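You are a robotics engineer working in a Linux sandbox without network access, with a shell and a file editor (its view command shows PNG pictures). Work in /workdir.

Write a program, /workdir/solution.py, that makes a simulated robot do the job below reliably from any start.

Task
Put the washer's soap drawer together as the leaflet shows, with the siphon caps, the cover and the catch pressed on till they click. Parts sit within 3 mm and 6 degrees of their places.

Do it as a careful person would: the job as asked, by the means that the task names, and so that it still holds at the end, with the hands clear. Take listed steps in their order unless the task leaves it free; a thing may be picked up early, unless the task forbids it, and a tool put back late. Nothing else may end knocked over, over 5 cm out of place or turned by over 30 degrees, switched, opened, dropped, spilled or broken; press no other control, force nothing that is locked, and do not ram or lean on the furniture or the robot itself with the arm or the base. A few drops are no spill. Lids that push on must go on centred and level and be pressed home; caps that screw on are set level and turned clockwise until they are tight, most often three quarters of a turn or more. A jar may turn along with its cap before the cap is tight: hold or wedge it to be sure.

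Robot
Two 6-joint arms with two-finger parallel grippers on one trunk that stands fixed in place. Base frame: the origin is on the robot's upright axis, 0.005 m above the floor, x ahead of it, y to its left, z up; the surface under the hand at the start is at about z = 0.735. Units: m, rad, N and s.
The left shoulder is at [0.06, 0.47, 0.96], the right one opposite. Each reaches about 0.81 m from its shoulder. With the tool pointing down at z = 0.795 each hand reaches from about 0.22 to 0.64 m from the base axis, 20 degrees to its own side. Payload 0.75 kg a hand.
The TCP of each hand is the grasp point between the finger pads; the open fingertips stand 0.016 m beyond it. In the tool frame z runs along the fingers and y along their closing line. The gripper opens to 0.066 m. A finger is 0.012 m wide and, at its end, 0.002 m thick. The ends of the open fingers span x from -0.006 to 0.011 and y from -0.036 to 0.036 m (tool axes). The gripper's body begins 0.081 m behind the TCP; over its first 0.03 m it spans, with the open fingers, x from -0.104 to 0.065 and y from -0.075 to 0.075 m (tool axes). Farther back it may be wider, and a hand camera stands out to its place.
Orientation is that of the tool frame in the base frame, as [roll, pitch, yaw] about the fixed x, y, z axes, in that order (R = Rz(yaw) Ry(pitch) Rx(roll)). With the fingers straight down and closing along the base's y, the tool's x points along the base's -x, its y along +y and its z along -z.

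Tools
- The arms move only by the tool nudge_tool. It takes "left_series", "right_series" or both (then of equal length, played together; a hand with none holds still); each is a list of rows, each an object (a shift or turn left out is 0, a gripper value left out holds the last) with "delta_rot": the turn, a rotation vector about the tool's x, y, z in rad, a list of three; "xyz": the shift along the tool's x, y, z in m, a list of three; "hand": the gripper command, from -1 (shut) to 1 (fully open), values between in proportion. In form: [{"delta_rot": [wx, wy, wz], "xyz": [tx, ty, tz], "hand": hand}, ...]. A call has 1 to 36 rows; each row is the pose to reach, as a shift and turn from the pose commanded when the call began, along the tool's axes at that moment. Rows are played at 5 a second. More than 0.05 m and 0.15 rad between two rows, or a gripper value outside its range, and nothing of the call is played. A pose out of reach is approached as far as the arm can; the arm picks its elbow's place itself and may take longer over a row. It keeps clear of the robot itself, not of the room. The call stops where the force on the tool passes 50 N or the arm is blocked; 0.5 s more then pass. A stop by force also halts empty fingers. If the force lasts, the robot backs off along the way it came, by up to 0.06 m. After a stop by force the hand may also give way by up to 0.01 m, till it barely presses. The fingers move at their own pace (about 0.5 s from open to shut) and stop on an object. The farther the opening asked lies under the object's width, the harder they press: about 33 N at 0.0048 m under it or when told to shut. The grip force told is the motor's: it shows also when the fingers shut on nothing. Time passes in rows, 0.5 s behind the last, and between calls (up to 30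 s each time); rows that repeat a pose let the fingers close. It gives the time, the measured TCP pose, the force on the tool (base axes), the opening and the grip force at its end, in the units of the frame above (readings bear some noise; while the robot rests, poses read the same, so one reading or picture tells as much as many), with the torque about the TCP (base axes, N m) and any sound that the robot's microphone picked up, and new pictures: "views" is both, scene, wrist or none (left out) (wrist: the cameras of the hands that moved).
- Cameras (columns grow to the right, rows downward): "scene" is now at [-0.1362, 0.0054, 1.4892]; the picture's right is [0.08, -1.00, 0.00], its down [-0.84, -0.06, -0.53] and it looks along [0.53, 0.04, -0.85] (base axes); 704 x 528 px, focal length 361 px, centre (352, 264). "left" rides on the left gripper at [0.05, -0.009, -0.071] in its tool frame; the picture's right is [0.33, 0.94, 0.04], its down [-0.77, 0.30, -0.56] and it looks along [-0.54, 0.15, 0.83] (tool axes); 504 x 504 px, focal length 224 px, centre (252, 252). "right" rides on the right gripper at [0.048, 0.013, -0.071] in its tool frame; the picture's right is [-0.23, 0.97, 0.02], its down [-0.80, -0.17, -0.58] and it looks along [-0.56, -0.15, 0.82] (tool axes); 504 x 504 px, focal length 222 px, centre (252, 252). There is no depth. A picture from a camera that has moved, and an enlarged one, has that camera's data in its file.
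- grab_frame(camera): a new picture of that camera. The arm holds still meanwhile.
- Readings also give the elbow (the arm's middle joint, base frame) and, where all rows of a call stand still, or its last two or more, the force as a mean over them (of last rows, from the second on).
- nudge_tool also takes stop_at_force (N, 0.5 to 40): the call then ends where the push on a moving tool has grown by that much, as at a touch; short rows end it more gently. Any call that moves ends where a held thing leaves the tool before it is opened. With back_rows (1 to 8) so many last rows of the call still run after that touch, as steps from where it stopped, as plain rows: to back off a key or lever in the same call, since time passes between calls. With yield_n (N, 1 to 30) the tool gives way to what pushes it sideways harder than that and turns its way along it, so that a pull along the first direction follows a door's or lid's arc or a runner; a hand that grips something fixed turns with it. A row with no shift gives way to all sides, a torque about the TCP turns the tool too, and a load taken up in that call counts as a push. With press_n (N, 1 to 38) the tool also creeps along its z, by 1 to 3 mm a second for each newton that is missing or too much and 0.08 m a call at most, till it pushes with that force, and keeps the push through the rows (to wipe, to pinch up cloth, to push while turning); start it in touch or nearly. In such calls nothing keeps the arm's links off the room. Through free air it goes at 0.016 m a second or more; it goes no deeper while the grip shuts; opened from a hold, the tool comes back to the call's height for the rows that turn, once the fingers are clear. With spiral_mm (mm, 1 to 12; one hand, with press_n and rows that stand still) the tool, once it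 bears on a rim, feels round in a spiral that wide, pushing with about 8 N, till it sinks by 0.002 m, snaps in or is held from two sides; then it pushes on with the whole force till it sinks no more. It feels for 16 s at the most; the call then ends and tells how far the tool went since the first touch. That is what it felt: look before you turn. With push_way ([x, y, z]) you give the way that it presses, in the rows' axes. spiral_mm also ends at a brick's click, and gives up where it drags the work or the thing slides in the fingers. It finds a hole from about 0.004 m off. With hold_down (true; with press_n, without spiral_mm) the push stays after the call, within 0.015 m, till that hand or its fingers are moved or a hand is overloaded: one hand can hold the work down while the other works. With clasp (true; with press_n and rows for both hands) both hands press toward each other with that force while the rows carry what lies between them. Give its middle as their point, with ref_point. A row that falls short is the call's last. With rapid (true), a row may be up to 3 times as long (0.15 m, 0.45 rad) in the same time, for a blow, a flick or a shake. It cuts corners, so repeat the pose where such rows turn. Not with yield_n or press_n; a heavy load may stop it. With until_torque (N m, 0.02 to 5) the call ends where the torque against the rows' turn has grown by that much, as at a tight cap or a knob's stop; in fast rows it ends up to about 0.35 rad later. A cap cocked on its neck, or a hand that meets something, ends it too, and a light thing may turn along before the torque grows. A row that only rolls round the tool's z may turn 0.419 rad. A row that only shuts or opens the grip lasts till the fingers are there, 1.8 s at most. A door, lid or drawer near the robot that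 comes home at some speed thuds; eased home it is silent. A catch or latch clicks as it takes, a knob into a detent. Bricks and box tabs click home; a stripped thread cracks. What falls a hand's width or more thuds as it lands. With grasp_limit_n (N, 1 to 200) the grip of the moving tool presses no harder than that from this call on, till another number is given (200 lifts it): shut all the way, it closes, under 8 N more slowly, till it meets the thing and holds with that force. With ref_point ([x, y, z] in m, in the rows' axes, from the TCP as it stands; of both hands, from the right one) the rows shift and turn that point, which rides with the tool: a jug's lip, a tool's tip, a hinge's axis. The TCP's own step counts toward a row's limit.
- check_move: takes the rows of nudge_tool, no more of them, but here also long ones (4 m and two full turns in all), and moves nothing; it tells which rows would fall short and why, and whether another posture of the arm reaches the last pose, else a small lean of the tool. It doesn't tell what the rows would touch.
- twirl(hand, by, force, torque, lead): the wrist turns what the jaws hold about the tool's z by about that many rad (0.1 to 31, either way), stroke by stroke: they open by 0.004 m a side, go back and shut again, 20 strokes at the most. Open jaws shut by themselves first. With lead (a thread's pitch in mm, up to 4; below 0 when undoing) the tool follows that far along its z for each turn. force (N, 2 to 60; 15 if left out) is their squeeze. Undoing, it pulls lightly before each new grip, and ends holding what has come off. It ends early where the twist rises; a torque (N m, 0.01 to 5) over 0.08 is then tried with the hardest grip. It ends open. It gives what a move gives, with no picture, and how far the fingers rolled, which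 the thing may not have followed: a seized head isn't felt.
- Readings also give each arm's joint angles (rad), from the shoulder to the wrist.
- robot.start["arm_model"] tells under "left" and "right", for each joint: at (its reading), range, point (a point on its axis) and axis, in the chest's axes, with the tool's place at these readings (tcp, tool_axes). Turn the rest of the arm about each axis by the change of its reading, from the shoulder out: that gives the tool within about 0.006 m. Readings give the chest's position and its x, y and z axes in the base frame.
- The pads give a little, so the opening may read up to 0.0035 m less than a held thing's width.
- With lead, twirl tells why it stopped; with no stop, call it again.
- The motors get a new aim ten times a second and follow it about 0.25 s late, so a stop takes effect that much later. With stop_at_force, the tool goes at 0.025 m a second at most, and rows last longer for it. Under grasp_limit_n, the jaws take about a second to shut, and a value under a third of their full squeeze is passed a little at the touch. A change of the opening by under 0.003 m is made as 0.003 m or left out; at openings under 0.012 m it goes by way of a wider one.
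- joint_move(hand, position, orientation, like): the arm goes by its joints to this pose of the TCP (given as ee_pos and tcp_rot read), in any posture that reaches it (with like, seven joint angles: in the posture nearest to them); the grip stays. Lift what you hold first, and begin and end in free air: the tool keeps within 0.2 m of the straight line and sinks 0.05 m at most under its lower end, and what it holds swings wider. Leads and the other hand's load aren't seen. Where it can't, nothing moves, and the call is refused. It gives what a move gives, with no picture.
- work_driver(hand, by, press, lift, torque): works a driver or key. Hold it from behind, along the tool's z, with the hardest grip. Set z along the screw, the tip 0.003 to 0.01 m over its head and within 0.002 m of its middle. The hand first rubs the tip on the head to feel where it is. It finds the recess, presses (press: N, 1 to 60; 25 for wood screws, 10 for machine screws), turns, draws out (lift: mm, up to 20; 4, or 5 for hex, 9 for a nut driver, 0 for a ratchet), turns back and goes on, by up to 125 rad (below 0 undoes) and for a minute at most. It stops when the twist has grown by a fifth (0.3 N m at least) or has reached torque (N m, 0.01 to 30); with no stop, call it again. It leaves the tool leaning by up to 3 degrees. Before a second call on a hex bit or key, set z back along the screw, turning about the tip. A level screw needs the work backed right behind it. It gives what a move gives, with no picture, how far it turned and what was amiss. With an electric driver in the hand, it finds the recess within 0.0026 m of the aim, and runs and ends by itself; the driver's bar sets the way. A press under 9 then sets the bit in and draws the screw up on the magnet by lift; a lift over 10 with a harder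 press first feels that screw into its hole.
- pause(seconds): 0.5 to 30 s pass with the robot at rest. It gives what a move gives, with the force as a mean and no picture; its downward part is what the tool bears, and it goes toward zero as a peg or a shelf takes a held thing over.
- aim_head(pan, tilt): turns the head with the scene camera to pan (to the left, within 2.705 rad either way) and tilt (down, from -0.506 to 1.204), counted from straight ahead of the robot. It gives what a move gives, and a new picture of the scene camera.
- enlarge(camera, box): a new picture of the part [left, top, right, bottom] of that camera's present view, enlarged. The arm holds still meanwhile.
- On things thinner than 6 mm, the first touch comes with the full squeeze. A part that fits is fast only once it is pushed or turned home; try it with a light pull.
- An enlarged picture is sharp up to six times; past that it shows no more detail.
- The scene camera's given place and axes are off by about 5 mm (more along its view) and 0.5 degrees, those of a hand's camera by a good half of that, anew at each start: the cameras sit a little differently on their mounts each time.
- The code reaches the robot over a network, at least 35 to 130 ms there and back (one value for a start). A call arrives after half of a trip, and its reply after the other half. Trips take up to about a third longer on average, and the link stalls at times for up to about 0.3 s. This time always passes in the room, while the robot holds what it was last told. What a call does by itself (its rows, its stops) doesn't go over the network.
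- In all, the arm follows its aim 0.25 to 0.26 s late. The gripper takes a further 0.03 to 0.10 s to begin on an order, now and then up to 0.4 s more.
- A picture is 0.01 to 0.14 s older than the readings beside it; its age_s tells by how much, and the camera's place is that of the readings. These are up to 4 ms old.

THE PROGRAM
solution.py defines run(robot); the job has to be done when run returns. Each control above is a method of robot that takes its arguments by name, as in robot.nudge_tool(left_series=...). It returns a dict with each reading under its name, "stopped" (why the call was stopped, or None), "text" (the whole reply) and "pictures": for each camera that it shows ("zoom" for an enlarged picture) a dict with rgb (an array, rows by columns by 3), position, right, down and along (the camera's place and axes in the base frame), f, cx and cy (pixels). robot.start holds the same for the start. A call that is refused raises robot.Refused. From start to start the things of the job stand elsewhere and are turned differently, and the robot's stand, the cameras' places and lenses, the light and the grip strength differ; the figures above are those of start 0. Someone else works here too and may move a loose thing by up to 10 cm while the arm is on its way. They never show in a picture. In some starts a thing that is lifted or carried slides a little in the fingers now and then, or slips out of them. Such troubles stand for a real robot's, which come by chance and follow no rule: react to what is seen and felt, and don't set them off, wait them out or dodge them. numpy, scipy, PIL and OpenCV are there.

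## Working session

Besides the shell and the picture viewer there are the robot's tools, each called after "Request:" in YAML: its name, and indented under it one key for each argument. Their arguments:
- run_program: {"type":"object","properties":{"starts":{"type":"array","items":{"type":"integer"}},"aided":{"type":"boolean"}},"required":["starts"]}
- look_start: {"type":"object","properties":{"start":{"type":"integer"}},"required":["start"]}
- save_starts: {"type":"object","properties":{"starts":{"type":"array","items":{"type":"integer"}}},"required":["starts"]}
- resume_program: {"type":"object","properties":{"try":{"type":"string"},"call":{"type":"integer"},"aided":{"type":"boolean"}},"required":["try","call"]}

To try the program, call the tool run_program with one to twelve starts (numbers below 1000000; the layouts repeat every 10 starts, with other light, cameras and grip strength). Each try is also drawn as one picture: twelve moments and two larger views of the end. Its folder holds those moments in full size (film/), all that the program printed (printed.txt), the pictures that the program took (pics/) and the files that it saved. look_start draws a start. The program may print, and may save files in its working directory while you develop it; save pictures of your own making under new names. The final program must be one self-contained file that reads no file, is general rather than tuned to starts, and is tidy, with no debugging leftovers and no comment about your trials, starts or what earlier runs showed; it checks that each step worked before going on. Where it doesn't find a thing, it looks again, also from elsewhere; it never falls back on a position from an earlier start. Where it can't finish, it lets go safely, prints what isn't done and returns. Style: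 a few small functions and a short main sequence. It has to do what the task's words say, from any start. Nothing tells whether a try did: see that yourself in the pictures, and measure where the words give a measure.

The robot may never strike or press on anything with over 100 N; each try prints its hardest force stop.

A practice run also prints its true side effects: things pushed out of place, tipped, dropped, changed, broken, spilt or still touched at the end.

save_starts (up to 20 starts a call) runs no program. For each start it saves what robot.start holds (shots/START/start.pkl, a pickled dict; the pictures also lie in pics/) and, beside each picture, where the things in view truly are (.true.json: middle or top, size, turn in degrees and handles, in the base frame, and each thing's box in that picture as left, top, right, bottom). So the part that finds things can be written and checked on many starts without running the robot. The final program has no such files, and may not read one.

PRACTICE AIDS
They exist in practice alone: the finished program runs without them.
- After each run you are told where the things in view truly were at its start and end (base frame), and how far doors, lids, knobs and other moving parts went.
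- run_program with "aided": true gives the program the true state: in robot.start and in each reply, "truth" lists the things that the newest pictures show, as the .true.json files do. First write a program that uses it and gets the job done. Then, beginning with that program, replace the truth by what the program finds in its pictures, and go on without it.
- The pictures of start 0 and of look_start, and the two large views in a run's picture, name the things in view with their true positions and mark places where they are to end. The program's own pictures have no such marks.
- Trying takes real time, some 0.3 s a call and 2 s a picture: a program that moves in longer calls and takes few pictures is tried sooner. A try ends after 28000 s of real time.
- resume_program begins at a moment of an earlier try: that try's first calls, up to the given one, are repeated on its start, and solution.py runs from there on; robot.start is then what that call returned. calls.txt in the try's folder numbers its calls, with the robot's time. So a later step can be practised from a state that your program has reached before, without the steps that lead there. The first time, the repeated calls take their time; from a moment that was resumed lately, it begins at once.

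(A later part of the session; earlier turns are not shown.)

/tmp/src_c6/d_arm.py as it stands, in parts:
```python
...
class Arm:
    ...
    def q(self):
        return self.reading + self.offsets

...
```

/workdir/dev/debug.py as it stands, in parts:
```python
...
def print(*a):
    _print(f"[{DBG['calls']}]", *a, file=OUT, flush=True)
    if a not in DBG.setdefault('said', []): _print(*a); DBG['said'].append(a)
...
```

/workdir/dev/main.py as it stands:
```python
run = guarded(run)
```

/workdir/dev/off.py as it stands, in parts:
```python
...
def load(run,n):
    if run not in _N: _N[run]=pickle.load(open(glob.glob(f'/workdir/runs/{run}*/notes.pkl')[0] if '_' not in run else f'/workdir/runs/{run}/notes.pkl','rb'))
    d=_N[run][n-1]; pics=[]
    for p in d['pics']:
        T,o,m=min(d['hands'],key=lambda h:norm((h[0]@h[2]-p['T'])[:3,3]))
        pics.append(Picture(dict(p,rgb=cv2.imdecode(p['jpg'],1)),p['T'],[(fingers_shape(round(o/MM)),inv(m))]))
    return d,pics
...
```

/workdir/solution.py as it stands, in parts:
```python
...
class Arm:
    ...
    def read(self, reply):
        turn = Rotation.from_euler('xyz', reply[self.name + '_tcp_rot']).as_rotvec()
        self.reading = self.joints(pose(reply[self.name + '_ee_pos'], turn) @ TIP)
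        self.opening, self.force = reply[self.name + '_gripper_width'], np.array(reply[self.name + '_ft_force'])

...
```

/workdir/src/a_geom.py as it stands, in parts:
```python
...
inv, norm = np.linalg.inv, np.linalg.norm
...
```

```bash
cd /workdir && cat dev/lg.sh dev/scores.py dev/odd.py; W=200 sh dev/lg.sh 045_start93 235 335 | cut -c1-200 | head -90
```

```text
# lg.sh RUN fromcall tocall [exclude-regex]
grep -v "TOLD \['stops so" /workdir/runs/$1/out.txt | awk -F'[][]' -v a=$2 -v b=${3:-99999} '$2>=a && $2<=b' | grep -v -E "${4:-measure shell|press}" | sed -e 's/ yaw [-0-9/]* tilt [0-9/]*//' -e 's/  */ /g' -e 's/ moved .*//' -e 's/\[ /[/g' -e 's/ \]/]/g' | cut -c1-${W:-130}
import sys,re,glob,collections,numpy as np
S=collections.defaultdict(list)
for d in sum([sorted(glob.glob(f'/workdir/runs/{a}*')) for a in sys.argv[1:]],[]):
    L=open(d+'/out.txt').read().split('\n'); best={}; held=False
    for l in L:
        if ' closed ' in l: held=True
        if 'STEP' in l: held=False; planned=False
        if ' plan ' in l or ' fetch ' in l: planned=True
        m=re.match(r'\[(\d+)\] #(\d+) (identify|measure) (.+?) ([-\d.]+)/(\d+) err\[(.*?)\] yaw \S+ tilt \S+ (\S+)',l)
        if not m: continue
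        e=np.linalg.norm(np.array(m[7].split(),float)); name=m[4].split()[-1]; s=float(m[8] if m[3]=='identify' else m[5])
        if m[3]=='measure' and (name!='shell' and (held or not planned)): continue
        k=(m[1],m[3],name); best[k]=max(best.get(k,(-9,)),(s,e,d[-12:]+'#'+m[2]))
    for (c,w,n),(s,e,t) in best.items(): S[w,n,e<(30 if n=='shell' and w=='identify' else 14)].append((s,t))
for k in sorted(S):
    v=sorted(S[k]); print(*k,len(v),[s for s,t in (v[:9] if k[2] else v[::-1][:9])], np.median([s for s,t in v]).round(2), (v[0] if k[2] else v[-1])[1])
# odd.py RUN : only the steps with setbacks or many sights, and the last true offsets
import sys,re,glob
for d in sum([sorted(glob.glob(f'/workdir/runs/{a}*')) for a in sys.argv[1:]],[]):
    steps=[['prep','[0]',0,'']];last={}
    for l in open(d+'/out.txt'):
        w=l.split()
        if len(w)<2: continue
        if w[1]=='STEP': steps.append([' '.join(w[2:]),w[0],0,''])
        elif w[1]=='sight': steps[-1][2]+=1
        elif w[1]=='Setback:': steps[-1][3]+=' !'+re.sub(r'the (left|right) arm stopped: stopped in|\(\w+ hand\):| the','',' '+' '.join(w[2:]))[:44].strip()
        elif w[1]=='TOLD' and 'heard' in l and 'snap' not in l: steps[-1][3]+=' '+re.search(r"heard: ([^']*)",l)[1]
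    print(d.split('/')[-1],steps[1][1] if len(steps)>1 else '',' | '.join(f'{n}{c}s{s}{t}' for n,c,s,t in steps if t or s>9)[:420])
[237] #82 measure cover 0.73/370 err[-6 -4 1]
[237] sight cover right [-0.2 1.8 29. 0.5 -0.2 0.2] [-3.1 4.8 0.2] TRUE [-0.1 0.5 27.8]
[240] #84 measure cover 0.72/377 err[-6 -4 1]
[240] sight cover right [0.5 -0.5 18.1 -0.2 0. 0.2] [0. 0.1 1.8] TRUE [0.5 -1.6 16.8]
[241] steer [0. 0. 11.5] [-1.1 0.5 10. -0.1 0.1 0.1] [-1.6 3.4 0.4]
[242] steer [0. 0. 5.] [0.2 -0.9 4.9 -0.2 0.3 -0.1] [-3. 5. 0.9]
[243] steer [0. 0. -0.07] [0.3 -0.5 2.1 -0.1 0.1 0.2] [-1. 1.1 3.8]
[245] #86 measure cover 0.86/305 err[-6 -4 1]
[245] sight cover right [0.5 -0.2 2.1 0. 0.3 0.4] [-1. 1.1 3.8] TRUE [0.5 -1.6 0.8]
[248] STEP cover
[248] station 7.03
[253] #88 measure cover 0.81/242 err[-4 -5 1]
[253] sight cover left [-1.1 -0.4 2.3 -0.3 -1. 0.4] [-6.7 7.3 0.2] TRUE [0.5 -1.6 0.8]
[258] TOLD ['heard: snap'] None
[263] #90 measure cover 0.83/248 err[-4 -6 0]
[263] sight cover left [-0. -0.4 0.6 -0.1 -0.3 0.3] [2. -1. -3.1] TRUE [0.5 -1.6 -0.2]
[263] STEP comb
[263] station 7.06
[263] plan comb left 10.6 4 [(17, 1, 1.4, 30, [0.41, -0.08]), (17, 1, 9.2, 30, [0.38, 0.13])]
[266] #91 measure comb 0.74/145 err[-5 -5 -1]
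[268] #92 measure comb 0.73/149 err[-5 -4 0]
[273] at grasp comb [0.19 -0.15 -0.03]
[274] closed comb 7.5 17.5
[276] #93 measure comb 0.64/180 err[-5 -5 0]
[278] #94 measure comb 0.58/179 err[-4 -3 -1]
[280] #96 measure comb 0.58/180 err[-4 -3 0]
[280] sight comb left [0.5 2.1 92.6 -0.1 -0.7 0.5] [0.7 0.2 2.2] TRUE [1.1 1. 92.4]
[283] #98 measure comb 0.58/183 err[-3 -4 -1]
[283] sight comb left [1.5 -2.6 76.5 -0.1 -0.1 -0.7] [1.5 -0.4 2.5] TRUE [2.3 -4.2 76.4]
[286] #100 measure comb 0.59/176 err[-3 -2 -2]
[286] sight comb left [-1.5 0.8 67.4 -0.1 0.4 0.4] [0.9 0.1 3.4] TRUE [0.8 -0.9 68.4]
[287] steer [0. 0. 61.46] [1.3 -1.5 61.5 -0.2 0.4 0.4] [1.8 -1.1 2.5]
[288] steer [0. 0. 56.49] [-1. 1.8 56.5 0. 0.5 0.3] [-0.4 -1.1 1.8]
[289] steer [0. 0. 51.47] [-0.4 3.4 56.1 -0. -0. 0.9] [-1.5 4.9 12.1]
[291] #102 measure comb 0.60/175 err[-3 -3 -1]
[291] sight comb left [-0.3 2.2 56. -1.1 0.1 0.5] [-1.5 4.9 12.1] TRUE [1.1 1. 56.4]
[292] steer [2.15 -2.25 51.04] [0.6 3.4 56.1 -1. 0.2 0.5] [-6.5 7.9 10.1]
[294] #104 measure comb 0.62/119 err[-4 -4 -1]
[294] sight comb left [0.4 -1.3 57.3 -5.4 -0. 0.6] [-6.5 7.9 10.1] TRUE [1.3 2. 57.4]
[296] #106 measure comb 0.64/118 err[-4 -4 -1]
[296] sight comb left [0.2 -1.3 57.5 -5.5 0.1 0.6] [-6.5 7.9 10.1] TRUE [1.3 2. 57.4]
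[297] steer [0. 0. 88.46] [-1.3 -0.8 87.6 -5.7 0.6 -0.1] [0.1 0.1 -4.8]
[299] #108 measure comb 0.59/118 err[-5 -3 -1]
[299] sight comb left [-1.3 -0.5 87.8 -5.3 0.5 -0.1] [0.1 0.1 -4.8] TRUE [0.5 3.2 87.4]
[302] #110 measure comb 0.60/123 err[-6 -3 -2]
[302] sight comb left [-0.2 -0.5 76.3 -0. 0.9 -0.8] [5.2 -2.7 -2.7] TRUE [2.1 0.9 77.4]
[305] #112 measure comb 0.60/126 err[-5 -3 -1]
[305] sight comb left [1.1 -1.2 64.6 0.8 0. 0.5] [0.2 -0.8 2.3] TRUE [2.1 0.9 66.4]
[306] steer [0. 0. 61.46] [0.2 -1.2 61.4 0.8 0. 0.4] [0.6 -0.7 2.4]
[307] steer [0. 0. 56.39] [0.1 0.3 56.7 0.9 0. 0.5] [-0.2 -0.3 2.]
[308] steer [0. 0. 51.71] [-0.2 0.9 53.2 0.9 0.1 0.4] [-0.6 2.2 3.6]
[309] steer [0. 0. 48.2] [-0.3 1.5 48.9 0.8 0.1 0.5] [0.8 0.7 3.]
[310] steer [0. 0. 38.89] [-0.4 2.2 39.8 1. 0.2 0.4] [0. 0.5 2.7]
[311] steer [0. 0. 29.75] [-0.6 2.9 31.1 1.1 0.2 0.6] [1.1 0.3 3.1]
[312] steer [0. 0. 21.12] [-0.4 3.6 23. 1.3 0.2 0.4] [2.3 -0.2 4.4]
[313] steer [0. 0. 12.97] [-0.7 4.4 14.4 1.3 -0.1 0.4] [1.5 0.5 3.6]
[314] steer [0. 0. 4.44] [-0.7 5.2 6.2 1.4 -0. 0.6] [2. 1.3 3.5]
[315] steer [0. 0. -3.81] [-0.8 6. -2. 1.4 0. 0.6] [2.3 1. 3.5]
[317] #114 measure comb 0.59/123 err[-5 -3 -1]
[317] sight comb left [0.9 7.1 0.5 0.1 -1. -0.] [2.3 1. 3.5] TRUE [0.1 7.3 0.4]
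[320] STEP comb
[320] station 4.9
[324] #116 measure comb 0.54/300 err[-3 -5 0]
[324] sight comb left [0.5 13.7 -0.1 6.4 -0.2 -0.] [1.6 -2. 0.7] TRUE [-0. 6.3 -0.6]
[328] #118 measure comb 0.71/323 err[-4 -3 1]
[328] sight comb right [-0.3 13.6 0.2 6.2 -0.2 0.] [-1. -7.1 0.5] TRUE [-0. 6.3 -0.6]
[328] Setback: the comb is not on its seat.
[328] STEP comb
[328] plan comb left 0.374 10 [(7, 1, 0.2, 5, [0.39, 0.13]), (7, 1, 0.2, 0, [0.37, 0.13])]
[332] #119 measure comb 0.62/334 err[-2 -5 0]
[334] #120 measure comb 0.62/343 err[-2 -5 1]
```

```bash
cd /workdir && sh dev/final.sh && grep -n -i -E "note\(|truth|open\(|pickle|import os" solution.py; python3 -c "import ast;ast.parse(open('solution.py').read())" && md5sum solution.py && cp solution.py /tmp/solution_v046.py && rm -rf /tmp/src_c8 && cp -r src /tmp/src_c8
```

```text
undefined set()
unused {'_', 'run', '__init__'}
unused attrs set()
lines 1742 long []
71f7976a5748ae5f2bf4b6def4555ba9  solution.py
```

Request:
run_program:
  starts: [2300,2301,2302,2303,2304,2305,2306,2307,2308,2309]

```text
start 2300: the program ran to its end; ended at 1562 s after 815 calls; force stops 0; side effects: none; picture: runs/046_start2300/film.png
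truly, at the start (base frame, m): soap drawer shell middle [0.507, 0.119, 0.765], turned 96.0 degrees; liquid gate middle [0.471, -0.077, 0.779], turned 112.0 degrees; powder comb middle [0.505, -0.063, 0.779], turned 121.0 degrees; drawer front middle [0.575, 0.392, 0.774], turned -178.0 degrees; siphon cap middle [0.619, -0.294, 0.746], turned -67.0 degrees; siphon cap middle [0.698, -0.257, 0.746], turned -24.0 degrees; softener cover middle [0.507, 0.27, 0.748], turned -92.0 degrees; drawer catch middle [0.611, -0.035, 0.741], turned 48.0 degrees; slotted board middle [0.511, -0.102, 0.748], turned -68.0 degrees
truly, at the end (base frame, m): soap drawer shell middle [0.317, 0.175, 0.765], turned 151.0 degrees; liquid gate middle [0.322, 0.117, 0.773], turned 151.0 degrees; powder comb middle [0.361, 0.186, 0.773], turned 151.0 degrees; drawer front middle [0.371, 0.273, 0.774], turned 152.0 degrees; siphon cap middle [0.261, 0.151, 0.763], turned 109.0 degrees; softener cover middle [0.284, 0.194, 0.798], turned 151.0 degrees; drawer catch middle [0.296, 0.07, 0.793], turned 152.0 degrees
Setback: the cover is not where it was.
Setback: the catch does not go in.
Setback: the front is not where it was.
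Setback: the front is not where it was.
Setback: the front is not where it was.
Setback: the front does not lie as planned.
The soap drawer is assembled.

start 2301: the program ran to its end; ended at 940 s after 513 calls; force stops 0; side effects: none; picture: runs/046_start2301/film.png
truly, at the start (base frame, m): soap drawer shell middle [0.475, -0.082, 0.766], turned 92.0 degrees; liquid gate middle [0.444, -0.232, 0.782], turned 91.0 degrees; powder comb middle [0.47, -0.257, 0.782], turned 85.0 degrees; drawer front middle [0.577, 0.315, 0.777], turned 89.0 degrees; siphon cap middle [0.496, -0.469, 0.745], turned -61.0 degrees; siphon cap middle [0.665, -0.33, 0.745], turned 46.0 degrees; softener cover middle [0.474, 0.117, 0.747], turned -111.0 degrees; drawer catch middle [0.578, -0.259, 0.741], turned -49.0 degrees; slotted board middle [0.46, -0.296, 0.747], turned -90.0 degrees
truly, at the end (base frame, m): soap drawer shell middle [0.324, -0.048, 0.766], turned 92.0 degrees; liquid gate middle [0.273, -0.086, 0.776], turned 92.0 degrees; powder comb middle [0.358, -0.082, 0.776], turned 92.0 degrees; drawer front middle [0.447, -0.044, 0.777], turned 92.0 degrees; siphon cap middle [0.27, -0.008, 0.764], turned -87.0 degrees; siphon cap middle [0.379, -0.005, 0.764], turned -119.0 degrees; softener cover middle [0.324, -0.007, 0.803], turned -88.0 degrees; drawer catch middle [0.213, -0.087, 0.797], turned -88.0 degrees; slotted board middle [0.46, -0.296, 0.747], turned -90.0 degrees
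Setback: the front does not lie as planned.
The soap drawer is assembled.

start 2302: the program ran to its end; ended at 1077 s after 565 calls; force stops 0; side effects: none; picture: runs/046_start2302/film.png
truly, at the start (base frame, m): soap drawer shell middle [0.482, -0.026, 0.774], turned 94.0 degrees; liquid gate middle [0.409, -0.236, 0.79], turned 85.0 degrees; powder comb middle [0.469, -0.249, 0.79], turned 89.0 degrees; drawer front middle [0.67, 0.178, 0.785], turned -97.0 degrees; siphon cap middle [0.612, -0.356, 0.752], turned -99.0 degrees; siphon cap middle [0.511, -0.321, 0.761], turned 88.0 degrees; softener cover middle [0.406, 0.126, 0.755], turned 95.0 degrees; drawer catch middle [0.644, -0.123, 0.748], turned -175.0 degrees; slotted board middle [0.455, -0.291, 0.755], turned -93.0 degrees
truly, at the end (base frame, m): soap drawer shell middle [0.349, -0.05, 0.774], turned 94.0 degrees; liquid gate middle [0.296, -0.091, 0.784], turned 94.0 degrees; powder comb middle [0.385, -0.084, 0.784], turned -86.0 degrees; drawer front middle [0.474, -0.043, 0.785], turned 94.0 degrees; siphon cap middle [0.292, -0.012, 0.772], turned -83.0 degrees; softener cover middle [0.347, -0.008, 0.812], turned 94.0 degrees; drawer catch middle [0.236, -0.095, 0.805], turned 94.0 degrees; slotted board middle [0.455, -0.291, 0.755], turned -93.0 degrees
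Setback: the comb does not lie as planned.
The soap drawer is assembled.

start 2303: the program ran to its end; ended at 919 s after 496 calls; force stops 0; side effects: none; picture: runs/046_start2303/film.png
truly, at the start (base frame, m): soap drawer shell middle [0.419, 0.102, 0.766], turned -81.0 degrees; liquid gate middle [0.459, -0.048, 0.782], turned 109.0 degrees; powder comb middle [0.418, -0.072, 0.782], turned 96.0 degrees; drawer front middle [0.597, 0.518, 0.776], turned 18.0 degrees; siphon cap middle [0.72, -0.206, 0.744], turned -46.0 degrees; siphon cap middle [0.383, -0.296, 0.745], turned 23.0 degrees; softener cover middle [0.661, 0.262, 0.747], turned 73.0 degrees; drawer catch middle [0.533, -0.277, 0.74], turned 113.0 degrees; slotted board middle [0.454, -0.111, 0.747], turned -84.0 degrees
truly, at the end (base frame, m): soap drawer shell middle [0.44, 0.104, 0.766], turned -81.0 degrees; liquid gate middle [0.488, 0.149, 0.775], turned 99.0 degrees; powder comb middle [0.401, 0.136, 0.775], turned 99.0 degrees; drawer front middle [0.318, 0.085, 0.776], turned -81.0 degrees; siphon cap middle [0.39, 0.055, 0.764], turned -171.0 degrees; softener cover middle [0.445, 0.063, 0.803], turned 99.0 degrees; drawer catch middle [0.547, 0.158, 0.797], turned -81.0 degrees
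The soap drawer is assembled.

start 2304: the program ran to its end; ended at 991 s after 562 calls; force stops 0; side effects: none; picture: runs/046_start2304/film.png
truly, at the start (base frame, m): soap drawer shell middle [0.421, 0.024, 0.778], turned 88.0 degrees; liquid gate middle [0.431, -0.17, 0.793], turned 108.0 degrees; powder comb middle [0.471, -0.147, 0.793], turned 115.0 degrees; drawer front middle [0.602, 0.304, 0.788], turned 108.0 degrees; siphon cap middle [0.409, -0.261, 0.762], turned -101.0 degrees; siphon cap middle [0.426, -0.069, 0.757], turned 130.0 degrees; softener cover middle [0.457, 0.322, 0.76], turned -30.0 degrees; drawer catch middle [0.607, -0.111, 0.753], turned 102.0 degrees; slotted board middle [0.46, -0.197, 0.76], turned -65.0 degrees
truly, at the end (base frame, m): soap drawer shell middle [0.328, 0.086, 0.778], turned 88.0 degrees; liquid gate middle [0.275, 0.053, 0.787], turned 88.0 degrees; powder comb middle [0.359, 0.051, 0.787], turned 88.0 degrees; drawer front middle [0.446, 0.083, 0.788], turned 89.0 degrees; siphon cap middle [0.277, 0.128, 0.776], turned 96.0 degrees; softener cover middle [0.33, 0.126, 0.814], turned -92.0 degrees; drawer catch middle [0.218, 0.054, 0.808], turned -92.0 degrees; slotted board middle [0.46, -0.197, 0.76], turned -65.0 degrees
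Setback: the front does not lie as planned.
Setback: the left arm stopped: stopped in row 4 (left hand): the held thing left the tool; the commanded pose is now the measured one.
The soap drawer is assembled.

start 2305: the program ran to its end; ended at 1058 s after 627 calls; force stops 0; side effects: none; picture: runs/046_start2305/film.png
truly, at the start (base frame, m): soap drawer shell middle [0.5, -0.073, 0.772], turned 68.0 degrees; liquid gate middle [0.338, -0.315, 0.786], turned -85.0 degrees; powder comb middle [0.413, -0.303, 0.786], turned 96.0 degrees; drawer front middle [0.528, 0.296, 0.782], turned 83.0 degrees; siphon cap middle [0.593, -0.258, 0.754], turned 6.0 degrees; siphon cap middle [0.589, -0.415, 0.754], turned -38.0 degrees; softener cover middle [0.565, 0.095, 0.756], turned -108.0 degrees; drawer catch middle [0.633, -0.168, 0.75], turned 170.0 degrees; slotted board middle [0.389, -0.343, 0.756], turned -84.0 degrees
truly, at the end (base frame, m): soap drawer shell middle [0.364, -0.044, 0.772], turned 162.0 degrees; liquid gate middle [0.38, -0.099, 0.781], turned -18.0 degrees; powder comb middle [0.403, -0.025, 0.781], turned -18.0 degrees; drawer front middle [0.398, 0.059, 0.782], turned 162.0 degrees; siphon cap middle [0.314, -0.078, 0.771], turned 30.0 degrees; siphon cap middle [0.344, 0.014, 0.771], turned 154.0 degrees; softener cover middle [0.329, -0.032, 0.805], turned 162.0 degrees; drawer catch middle [0.364, -0.149, 0.8], turned -18.0 degrees; slotted board middle [0.389, -0.343, 0.756], turned -84.0 degrees
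The soap drawer is assembled.

start 2306: the program ran to its end; ended at 1352 s after 767 calls; force stops 0; side effects: none; picture: runs/046_start2306/film.png
truly, at the start (base frame, m): soap drawer shell middle [0.486, -0.011, 0.762], turned -1.0 degrees; liquid gate middle [0.456, -0.308, 0.777], turned 98.0 degrees; powder comb middle [0.494, -0.284, 0.777], turned 87.0 degrees; drawer front middle [0.665, 0.26, 0.772], turned 77.0 degrees; siphon cap middle [0.385, -0.335, 0.743], turned -124.0 degrees; siphon cap middle [0.59, -0.288, 0.743], turned -135.0 degrees; softener cover middle [0.489, 0.296, 0.745], turned 138.0 degrees; drawer catch middle [0.502, -0.446, 0.738], turned -171.0 degrees; slotted board middle [0.5, -0.325, 0.745], turned -83.0 degrees
truly, at the end (base frame, m): soap drawer shell middle [0.369, -0.004, 0.762], turned 13.0 degrees; liquid gate middle [0.327, 0.036, 0.771], turned -167.0 degrees; powder comb middle [0.344, -0.042, 0.771], turned -167.0 degrees; drawer front middle [0.393, -0.114, 0.772], turned 13.0 degrees; siphon cap middle [0.418, -0.047, 0.76], turned -100.0 degrees; softener cover middle [0.407, 0.002, 0.796], turned -167.0 degrees; drawer catch middle [0.314, 0.089, 0.79], turned 11.0 degrees; slotted board middle [0.5, -0.325, 0.745], turned -83.0 degrees
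Setback: the catch does not go in.
Setback: the right arm stopped: stopped in row 7 (right hand): the held thing left the tool; the commanded pose is now the measured one.
Setback: the right arm stopped: stopped in row 7 (right hand): the held thing left the tool; the commanded pose is now the measured one.
The soap drawer is assembled.

start 2307: the program ran to its end; ended at 1110 s after 565 calls; force stops 0; side effects: none; picture: runs/046_start2307/film.png
truly, at the start (base frame, m): soap drawer shell middle [0.549, -0.011, 0.781], turned 69.0 degrees; liquid gate middle [0.544, -0.208, 0.796], turned 44.0 degrees; powder comb middle [0.58, -0.234, 0.796], turned 33.0 degrees; drawer front middle [0.464, 0.357, 0.791], turned 150.0 degrees; siphon cap middle [0.576, -0.327, 0.765], turned -73.0 degrees; siphon cap middle [0.653, -0.177, 0.76], turned 38.0 degrees; softener cover middle [0.401, 0.153, 0.762], turned 93.0 degrees; drawer catch middle [0.599, 0.19, 0.755], turned 114.0 degrees; slotted board middle [0.536, -0.259, 0.762], turned -136.0 degrees
truly, at the end (base frame, m): soap drawer shell middle [0.352, -0.035, 0.781], turned 100.0 degrees; liquid gate middle [0.306, -0.079, 0.79], turned 100.0 degrees; powder comb middle [0.391, -0.066, 0.79], turned 100.0 degrees; drawer front middle [0.473, -0.016, 0.791], turned 100.0 degrees; siphon cap middle [0.294, -0.004, 0.779], turned -67.0 degrees; softener cover middle [0.347, 0.005, 0.817], turned 100.0 degrees; drawer catch middle [0.248, -0.089, 0.811], turned 99.0 degrees; slotted board middle [0.535, -0.259, 0.762], turned -136.0 degrees
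The soap drawer is assembled.

start 2308: the program ran to its end; ended at 952 s after 527 calls; force stops 0; side effects: none; picture: runs/046_start2308/film.png
truly, at the start (base frame, m): soap drawer shell middle [0.548, 0.033, 0.771], turned 95.0 degrees; liquid gate middle [0.484, -0.208, 0.786], turned 101.0 degrees; powder comb middle [0.523, -0.202, 0.786], turned 99.0 degrees; drawer front middle [0.432, 0.297, 0.781], turned 15.0 degrees; siphon cap middle [0.581, -0.092, 0.749], turned 45.0 degrees; siphon cap middle [0.418, -0.272, 0.749], turned 167.0 degrees; softener cover middle [0.522, 0.171, 0.751], turned -84.0 degrees; drawer catch middle [0.398, -0.222, 0.745], turned 129.0 degrees; slotted board middle [0.524, -0.244, 0.751], turned -79.0 degrees
truly, at the end (base frame, m): soap drawer shell middle [0.326, -0.002, 0.771], turned 95.0 degrees; liquid gate middle [0.277, -0.043, 0.78], turned -85.0 degrees; powder comb middle [0.363, -0.035, 0.78], turned 95.0 degrees; drawer front middle [0.45, 0.008, 0.781], turned 95.0 degrees; softener cover middle [0.324, 0.039, 0.808], turned -85.0 degrees; drawer catch middle [0.217, -0.048, 0.801], turned -85.0 degrees; slotted board middle [0.522, -0.244, 0.751], turned -79.0 degrees
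Setback: the rear cap does not let the fingers get around it.
The soap drawer is assembled.

start 2309: the program ran to its end; ended at 984 s after 552 calls; force stops 0; side effects: none; picture: runs/046_start2309/film.png
truly, at the start (base frame, m): soap drawer shell middle [0.438, -0.07, 0.774], turned 91.0 degrees; liquid gate middle [0.544, -0.311, 0.789], turned 80.0 degrees; powder comb middle [0.606, -0.323, 0.789], turned 80.0 degrees; drawer front middle [0.624, 0.291, 0.784], turned 7.0 degrees; siphon cap middle [0.637, -0.163, 0.753], turned 23.0 degrees; siphon cap middle [0.423, -0.461, 0.753], turned -55.0 degrees; softener cover middle [0.444, 0.092, 0.755], turned -92.0 degrees; drawer catch middle [0.598, -0.022, 0.748], turned -81.0 degrees; slotted board middle [0.567, -0.358, 0.755], turned -100.0 degrees
truly, at the end (base frame, m): soap drawer shell middle [0.326, -0.08, 0.774], turned 91.0 degrees; liquid gate middle [0.274, -0.116, 0.783], turned -89.0 degrees; powder comb middle [0.359, -0.114, 0.783], turned 91.0 degrees; drawer front middle [0.448, -0.076, 0.784], turned 91.0 degrees; siphon cap middle [0.272, -0.04, 0.772], turned -81.0 degrees; softener cover middle [0.326, -0.039, 0.81], turned -89.0 degrees; drawer catch middle [0.215, -0.118, 0.804], turned -89.0 degrees; slotted board middle [0.566, -0.358, 0.755], turned -100.0 degrees
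The soap drawer is assembled.
```

```bash
cd /workdir && ls runs/046_start2300 && head -c 600 runs/046_start2300/printed.txt; echo; grep -l "truly" runs/046_start2300/* 2>/dev/null; tail -3 runs/046_start2300/calls.txt | cut -c1-300; ls runs/046_start2300/film | head -30
```

```text
calls.txt
film
film.png
pics
printed.txt
solution.py
Setback: the cover is not where it was.
Setback: the catch does not go in.
Setback: the front is not where it was.
Setback: the front is not where it was.
Setback: the front is not where it was.
Setback: the front does not lie as planned.
The soap drawer is assembled.

813 1554.9 s enlarge
814 1555.0 s enlarge
815 1562.2 s nudge_tool
00_0s.png
01_46s.png
02_112s.png
03_162s.png
04_242s.png
05_382s.png
06_531s.png
07_816s.png
08_964s.png
09_1131s.png
10_1403s.png
11_1562s.png
```

View /workdir/runs/046_start2300/film.png

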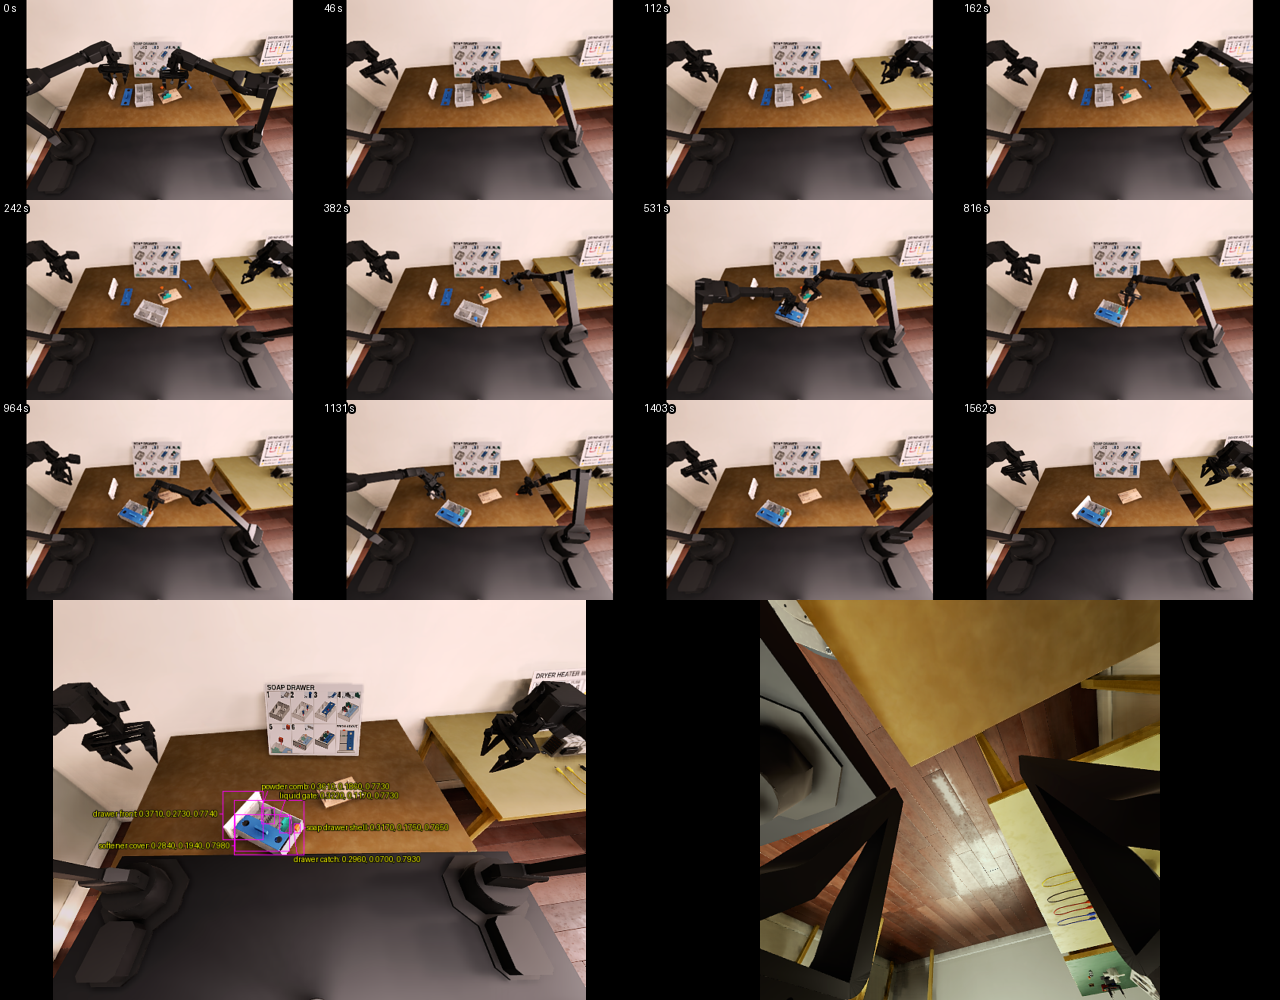

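```bash
cd /workdir && cat > dev/ends.py <<'E'
# ends.py : offsets from the seats, from "truly, at the end" numbers (x y z yaw) given on stdin
import sys,numpy as np
SEAT={'gate':[(-34.25,52,39)],'comb':[(-34.25,-30,39)],'front':[(0,-115.6,41)],'cap':[(39.25,52,28),(39.25,-52,28)],'cover':[(39.25,0,65)],'catch':[(-34.25,108.5,60)]}
for line in sys.stdin:
    name,*items=line.strip().split(';'); P=[(i.split()[0],np.array(i.split()[1:],float)) for i in items]
    s=P[0][1]; a=np.radians(s[3]); R=np.array([[np.cos(a),np.sin(a),0],[-np.sin(a),np.cos(a),0],[0,0,1]])
    L=[(n,R@(p[:3]-s[:3]),p[3]-s[3]) for n,p in P[1:]]
    S=[min((np.array(q)-(0,1.5,30) for q in SEAT[n]),key=lambda q:np.linalg.norm(q-l)) for n,l,_ in L]
    k=sum(l@q for (_,l,_),q in zip(L,S))/sum(q@q for q in S)
    print(name,'scale %.3f'%k,' '.join('%s %.1f%s'%(n,np.linalg.norm(l-k*q),'' if n=='cap' else '/%d'%abs((t+90)%180-90 if n!='front' else (t+180)%360-180)) for (n,l,t),q in zip(L,S)))
E
python3 dev/ends.py <<'E'
2300;shell 317 175 765 151;gate 322 117 773 151;comb 361 186 773 151;front 371 273 774 152;cap 261 151 763 0;cover 284 194 798 151;catch 296 70 793 152
2301;shell 324 -48 766 92;gate 273 -86 776 92;comb 358 -82 776 92;front 447 -44 777 92;cap 270 -8 764 0;cap 379 -5 764 0;cover 324 -7 803 -88;catch 213 -87 797 -88
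2302;shell 349 -50 774 94;gate 296 -91 784 94;comb 385 -84 784 -86;front 474 -43 785 94;cap 292 -12 772 0;cover 347 -8 812 94;catch 236 -95 805 94
2303;shell 440 104 766 -81;gate 488 149 775 99;comb 401 136 775 99;front 318 85 776 -81;cap 390 55 764 0;cover 445 63 803 99;catch 547 158 797 -81
2304;shell 328 86 778 88;gate 275 53 787 88;comb 359 51 787 88;front 446 83 788 89;cap 277 128 776 0;cover 330 126 814 -92;catch 218 54 808 -92
2305;shell 364 -44 772 162;gate 380 -99 781 -18;comb 403 -25 781 -18;front 398 59 782 162;cap 314 -78 771 0;cap 344 14 771 0;cover 329 -32 805 162;catch 364 -149 800 -18
2306;shell 369 -4 762 13;gate 327 36 771 -167;comb 344 -42 771 -167;front 393 -114 772 13;cap 418 -47 760 0;cover 407 2 796 -167;catch 314 89 790 11
2307;shell 352 -35 781 100;gate 306 -79 790 100;comb 391 -66 790 100;front 473 -16 791 100;cap 294 -4 779 0;cover 347 5 817 100;catch 248 -89 811 99
2308;shell 326 -2 771 95;gate 277 -43 780 -85;comb 363 -35 780 95;front 450 8 781 95;cover 324 39 808 -85;catch 217 -48 801 -85
2309;shell 326 -80 774 91;gate 274 -116 783 -89;comb 359 -114 783 91;front 448 -76 784 91;cap 272 -40 772 0;cover 326 -39 810 -89;catch 215 -118 804 -89
E
cat dev/pics.py; awk '$2>800 && $2<1000' runs/046_start2300/calls.txt | sed -n '1p;$p'; awk '$2>1000 && $2<1420' runs/046_start2300/calls.txt | sed -n '1p;$p'; ls runs/046_start2300/pics | wc -l; ls runs/046_start2300/pics | sed -n '1,4p;300,304p'
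```

```text
2300 scale 0.954 gate 0.6/0 comb 1.2/0 front 1.5/1 cap 0.2 cover 1.1/0 catch 0.7/1
2301 scale 1.048 gate 0.9/0 comb 0.9/0 front 0.7/0 cap 0.8 cap 0.4 cover 0.4/0 catch 0.9/0
2302 scale 1.076 gate 1.5/0 comb 0.6/0 front 2.1/0 cap 0.4 cover 0.8/0 catch 1.5/0
2303 scale 1.061 gate 1.2/0 comb 1.5/0 front 1.9/0 cap 1.1 cover 0.4/0 catch 1.1/0
2304 scale 1.016 gate 0.5/0 comb 0.9/0 front 1.9/1 cap 1.2 cover 1.0/0 catch 1.1/0
2305 scale 0.933 gate 0.7/0 comb 1.2/0 front 1.0/0 cap 1.2 cap 1.3 cover 1.0/0 catch 0.5/0
2306 scale 0.964 gate 1.2/0 comb 1.1/0 front 1.5/0 cap 1.4 cover 1.4/0 catch 1.0/2
2307 scale 1.041 gate 0.6/0 comb 1.7/0 front 2.8/0 cap 0.9 cover 0.9/0 catch 1.4/1
2308 scale 1.054 gate 1.1/0 comb 0.9/0 front 2.0/0 cover 0.4/0 catch 1.7/0
2309 scale 1.040 gate 0.7/0 comb 1.2/0 front 2.4/0 cap 0.8 cover 1.0/0 catch 1.3/0
# pics.py RUN cols size from to [step] : montage of the program's own pictures
import sys,glob,cv2,numpy as np,os
run,cols,size,a,b=sys.argv[1],*map(int,sys.argv[2:6]); step=int(sys.argv[6]) if len(sys.argv)>6 else 1
ims=[]
fs=sorted(glob.glob(f'/workdir/runs/{run}/pics/*.png'),key=lambda f:int(os.path.basename(f).split('_')[0]))
for f in [f for f in fs if a<=int(os.path.basename(f).split('_')[0])<=b][::step]:
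    im=cv2.resize(cv2.imread(f),(size,size),interpolation=cv2.INTER_AREA); cv2.putText(im,os.path.basename(f)[:-4],(3,14),0,.5,(255,0,255),1); ims.append(im)
while len(ims)%cols: ims.append(ims[0]*0)
cv2.imwrite('/tmp/s.png',np.vstack([np.hstack(ims[i:i+cols]) for i in range(0,len(ims),cols)]))
432 801.3 s nudge_tool
519 999.8 s nudge_tool
520 1000.8 s nudge_tool
741 1412.7 s enlarge
670
000_left.json
000_left.png
000_right.json
000_right.png
461_zoom.png
471_zoom.json
471_zoom.png
473_zoom.json
473_zoom.png
```

```bash
cd /workdir && python3 dev/pics.py 046_start2300 8 200 425 530 && ls runs/046_start2300/pics/*.png | sed 's/.*\///' | awk -F_ '$1>=425 && $1<=530' | wc -l
```

```text
40
```

View /tmp/s.png

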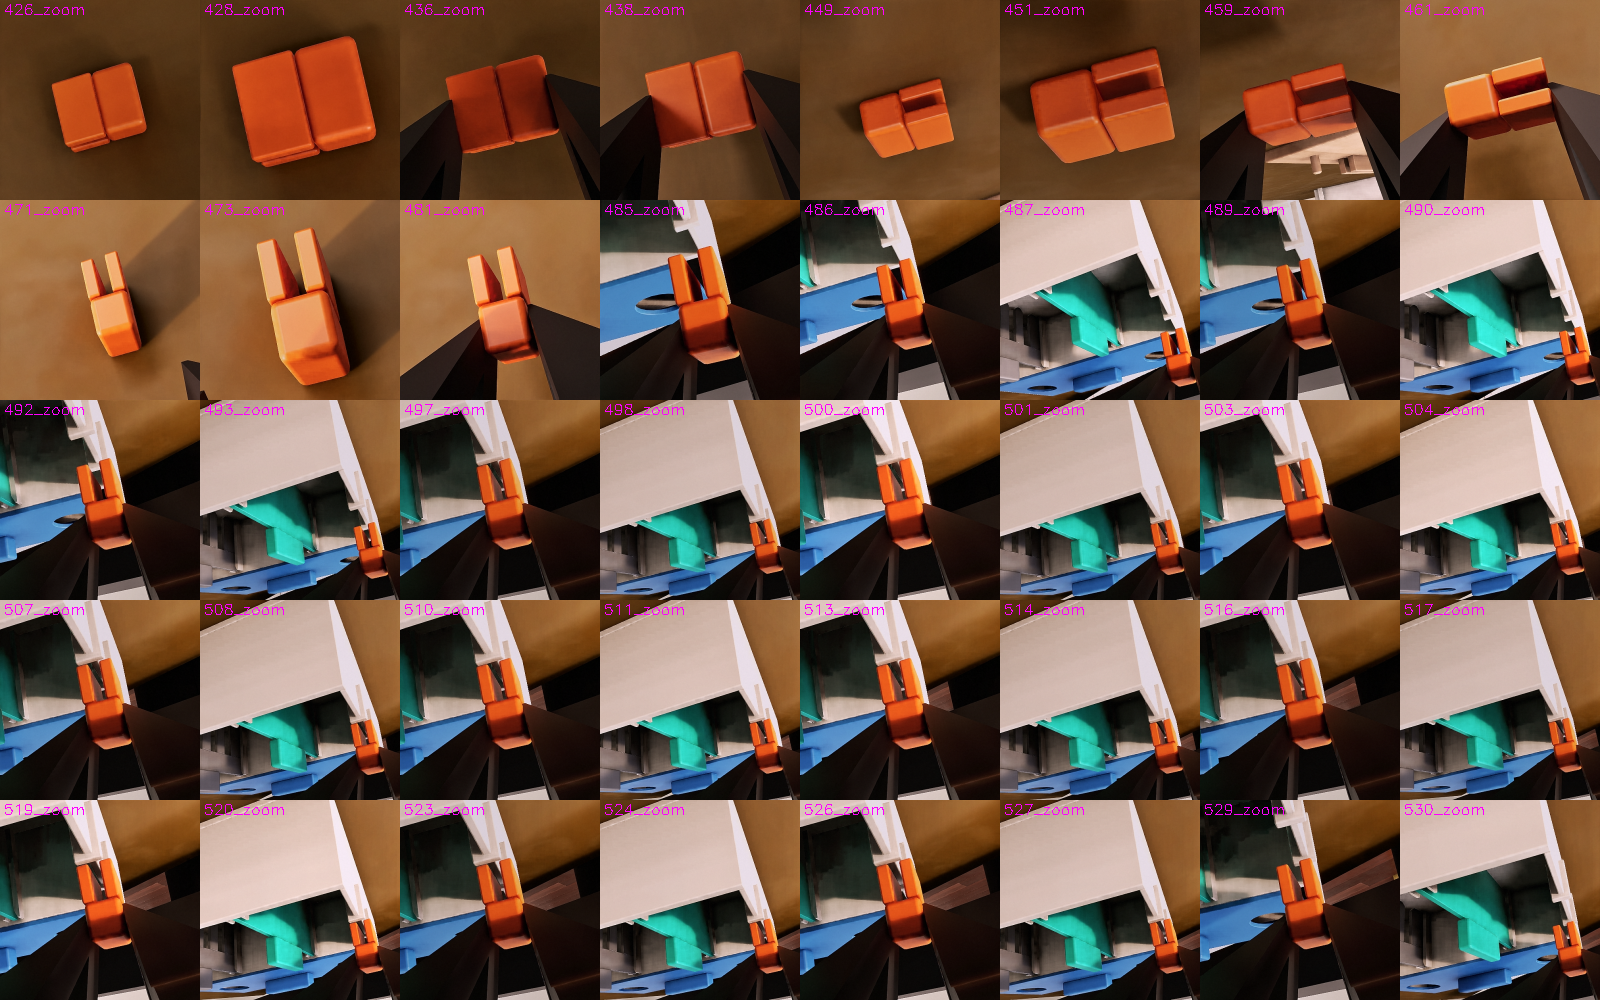

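```bash
cd /workdir && python3 - <<'E'
import json,glob,os,numpy as np
T={int(l.split()[0]):float(l.split()[1]) for l in open('runs/046_start2300/calls.txt') if l[0].isdigit()}
for f in sorted(glob.glob('runs/046_start2300/pics/*.json'),key=lambda f:int(os.path.basename(f).split('_')[0])):
    n=int(os.path.basename(f).split('_')[0])
    if 484<=n<=640 and os.path.exists(f.replace('%03d_'%n,'%03d_'%(n+1))):
        d=json.load(open(f)); print(n,T[n],(np.array(d['position'])*1000).round(), np.round(d['along'],2))
E
python3 - <<'E'
import cv2,numpy as np
ims=[cv2.imread('/workdir/runs/046_start2300/film/'+f) for f in ('07_816s.png','08_964s.png','09_1131s.png')]
print(ims[0].shape)
h,w=ims[0].shape[:2]
cv2.imwrite('/tmp/s.png',np.hstack([cv2.resize(i[int(h*.3):int(h*.75),int(w*.22):int(w*.72)],None,fx=1.5,fy=1.5) for i in ims]))
E
```

```text
485 940.9 [ 397. -116.  864.] [-0.84  0.52 -0.17]
486 942.1 [ 397. -116.  864.] [-0.84  0.52 -0.17]
489 943.2 [ 395. -113.  859.] [-0.84  0.51 -0.17]
492 952.5 [ 395. -112.  848.] [-0.84  0.51 -0.16]
497 964.3 [ 397. -111.  839.] [-0.84  0.52 -0.16]
500 972.7 [ 400. -108.  839.] [-0.84  0.52 -0.16]
503 977.9 [ 401. -103.  838.] [-0.84  0.51 -0.16]
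507 980.2 [400. -96. 839.] [-0.84  0.51 -0.16]
510 981.7 [399. -85. 839.] [-0.84  0.52 -0.16]
513 983.4 [396. -72. 838.] [-0.84  0.52 -0.16]
516 991.4 [393. -57. 838.] [-0.84  0.51 -0.16]
519 999.8 [390. -42. 839.] [-0.84  0.52 -0.16]
523 1009.7 [390. -27. 839.] [-0.84  0.52 -0.17]
526 1017.9 [389.  -9. 839.] [-0.84  0.51 -0.17]
529 1026.0 [379.   8. 846.] [-0.84  0.51 -0.18]
532 1034.2 [378.  12. 850.] [-0.84  0.51 -0.18]
538 1043.4 [383.   7. 839.] [-0.84  0.52 -0.17]
542 1059.9 [385.   3. 837.] [-0.84  0.51 -0.17]
545 1061.6 [386.   2. 839.] [-0.84  0.52 -0.17]
549 1064.6 [386.   2. 839.] [-0.84  0.51 -0.18]
552 1066.6 [384.   3. 838.] [-0.84  0.52 -0.17]
553 1067.5 [384.   3. 838.] [-0.84  0.52 -0.17]
554 1067.6 [384.   3. 838.] [-0.84  0.52 -0.17]
557 1071.3 [379.   4. 866.] [-0.84  0.51 -0.18]
560 1075.8 [383.   1. 857.] [-0.82  0.54 -0.15]
563 1079.3 [380.   1. 846.] [-0.83  0.55 -0.14]
568 1082.9 [381.   1. 835.] [-0.82  0.55 -0.13]
572 1088.3 [379.   4. 834.] [-0.82  0.55 -0.14]
575 1092.0 [380.   5. 834.] [-0.82  0.55 -0.14]
579 1096.6 [382.   7. 839.] [-0.82  0.55 -0.15]
582 1100.2 [384.   6. 842.] [-0.82  0.55 -0.14]
586 1102.8 [384.   4. 836.] [-0.82  0.55 -0.14]
589 1105.8 [380.   8. 836.] [-0.82  0.55 -0.14]
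590 1107.2 [380.   8. 836.] [-0.82  0.55 -0.14]
591 1107.2 [380.   8. 836.] [-0.82  0.55 -0.14]
596 1109.8 [332. 292. 994.] [ 0.26 -0.47 -0.84]
599 1112.8 [332. 292. 994.] [ 0.26 -0.47 -0.84]
602 1113.9 [332. 292. 994.] [ 0.26 -0.47 -0.84]
606 1117.8 [332. 292. 994.] [ 0.26 -0.47 -0.84]
609 1121.6 [332. 292. 994.] [ 0.26 -0.47 -0.84]
614 1131.4 [331. 292. 994.] [ 0.26 -0.47 -0.84]
617 1136.8 [331. 292. 994.] [ 0.26 -0.47 -0.84]
620 1151.8 [331. 292. 994.] [ 0.26 -0.47 -0.84]
625 1164.6 [331. 292. 994.] [ 0.26 -0.47 -0.84]
628 1167.5 [331. 292. 994.] [ 0.26 -0.47 -0.84]
632 1172.0 [331. 292. 994.] [ 0.26 -0.47 -0.84]
635 1188.0 [331. 292. 994.] [ 0.26 -0.47 -0.84]
636 1189.6 [331. 292. 994.] [ 0.26 -0.47 -0.84]
637 1190.5 [331. 292. 994.] [ 0.26 -0.47 -0.84]
(400, 640, 3)
```

View /tmp/s.png

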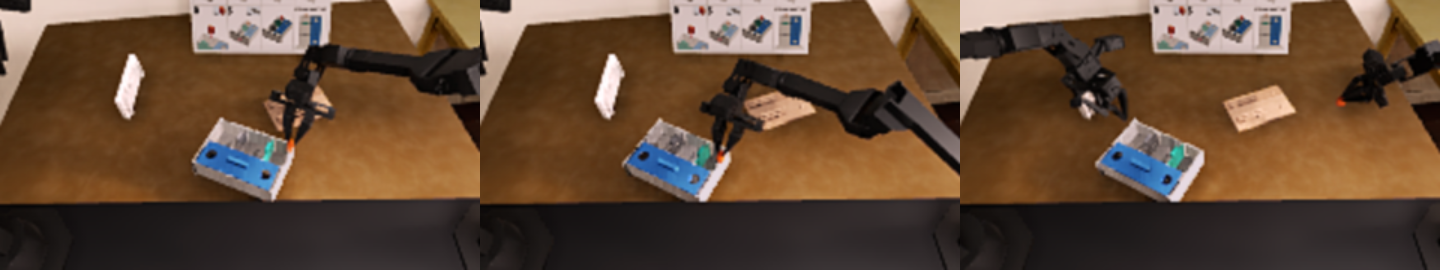

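```bash
cd /workdir && cat dev/mk.sh && ls dev && wc -l dev/dbg.py 2>/dev/null; python3 dev/pics.py 046_start2300 8 200 538 700 2
```

```text
cd /workdir; cat src/*.py dev/debug.py ${1:-dev/main.py} > solution.py; python3 -c "import ast;ast.parse(open('solution.py').read())" && echo built
a_geom_old.py
ba.py
base0.py
bias.py
c_fit_old.py
cliptest.py
colstat.py
coltest.py
debug.py
dirtest.py
droptest.py
ed.py
ends.py
exp1.py
exp2.py
exp3.py
exp4.py
final.sh
fitfinger.py
fitparts.py
fittest.py
greydata.py
greytest.py
kin.pkl
lg.sh
liketest.py
main.py
mk.sh
models0.py
movetest.py
odd.py
off.py
pecks.py
pics.py
plantest.py
refit.py
release.py
res.py
rubs.py
scores.py
show.py
sum.py
```

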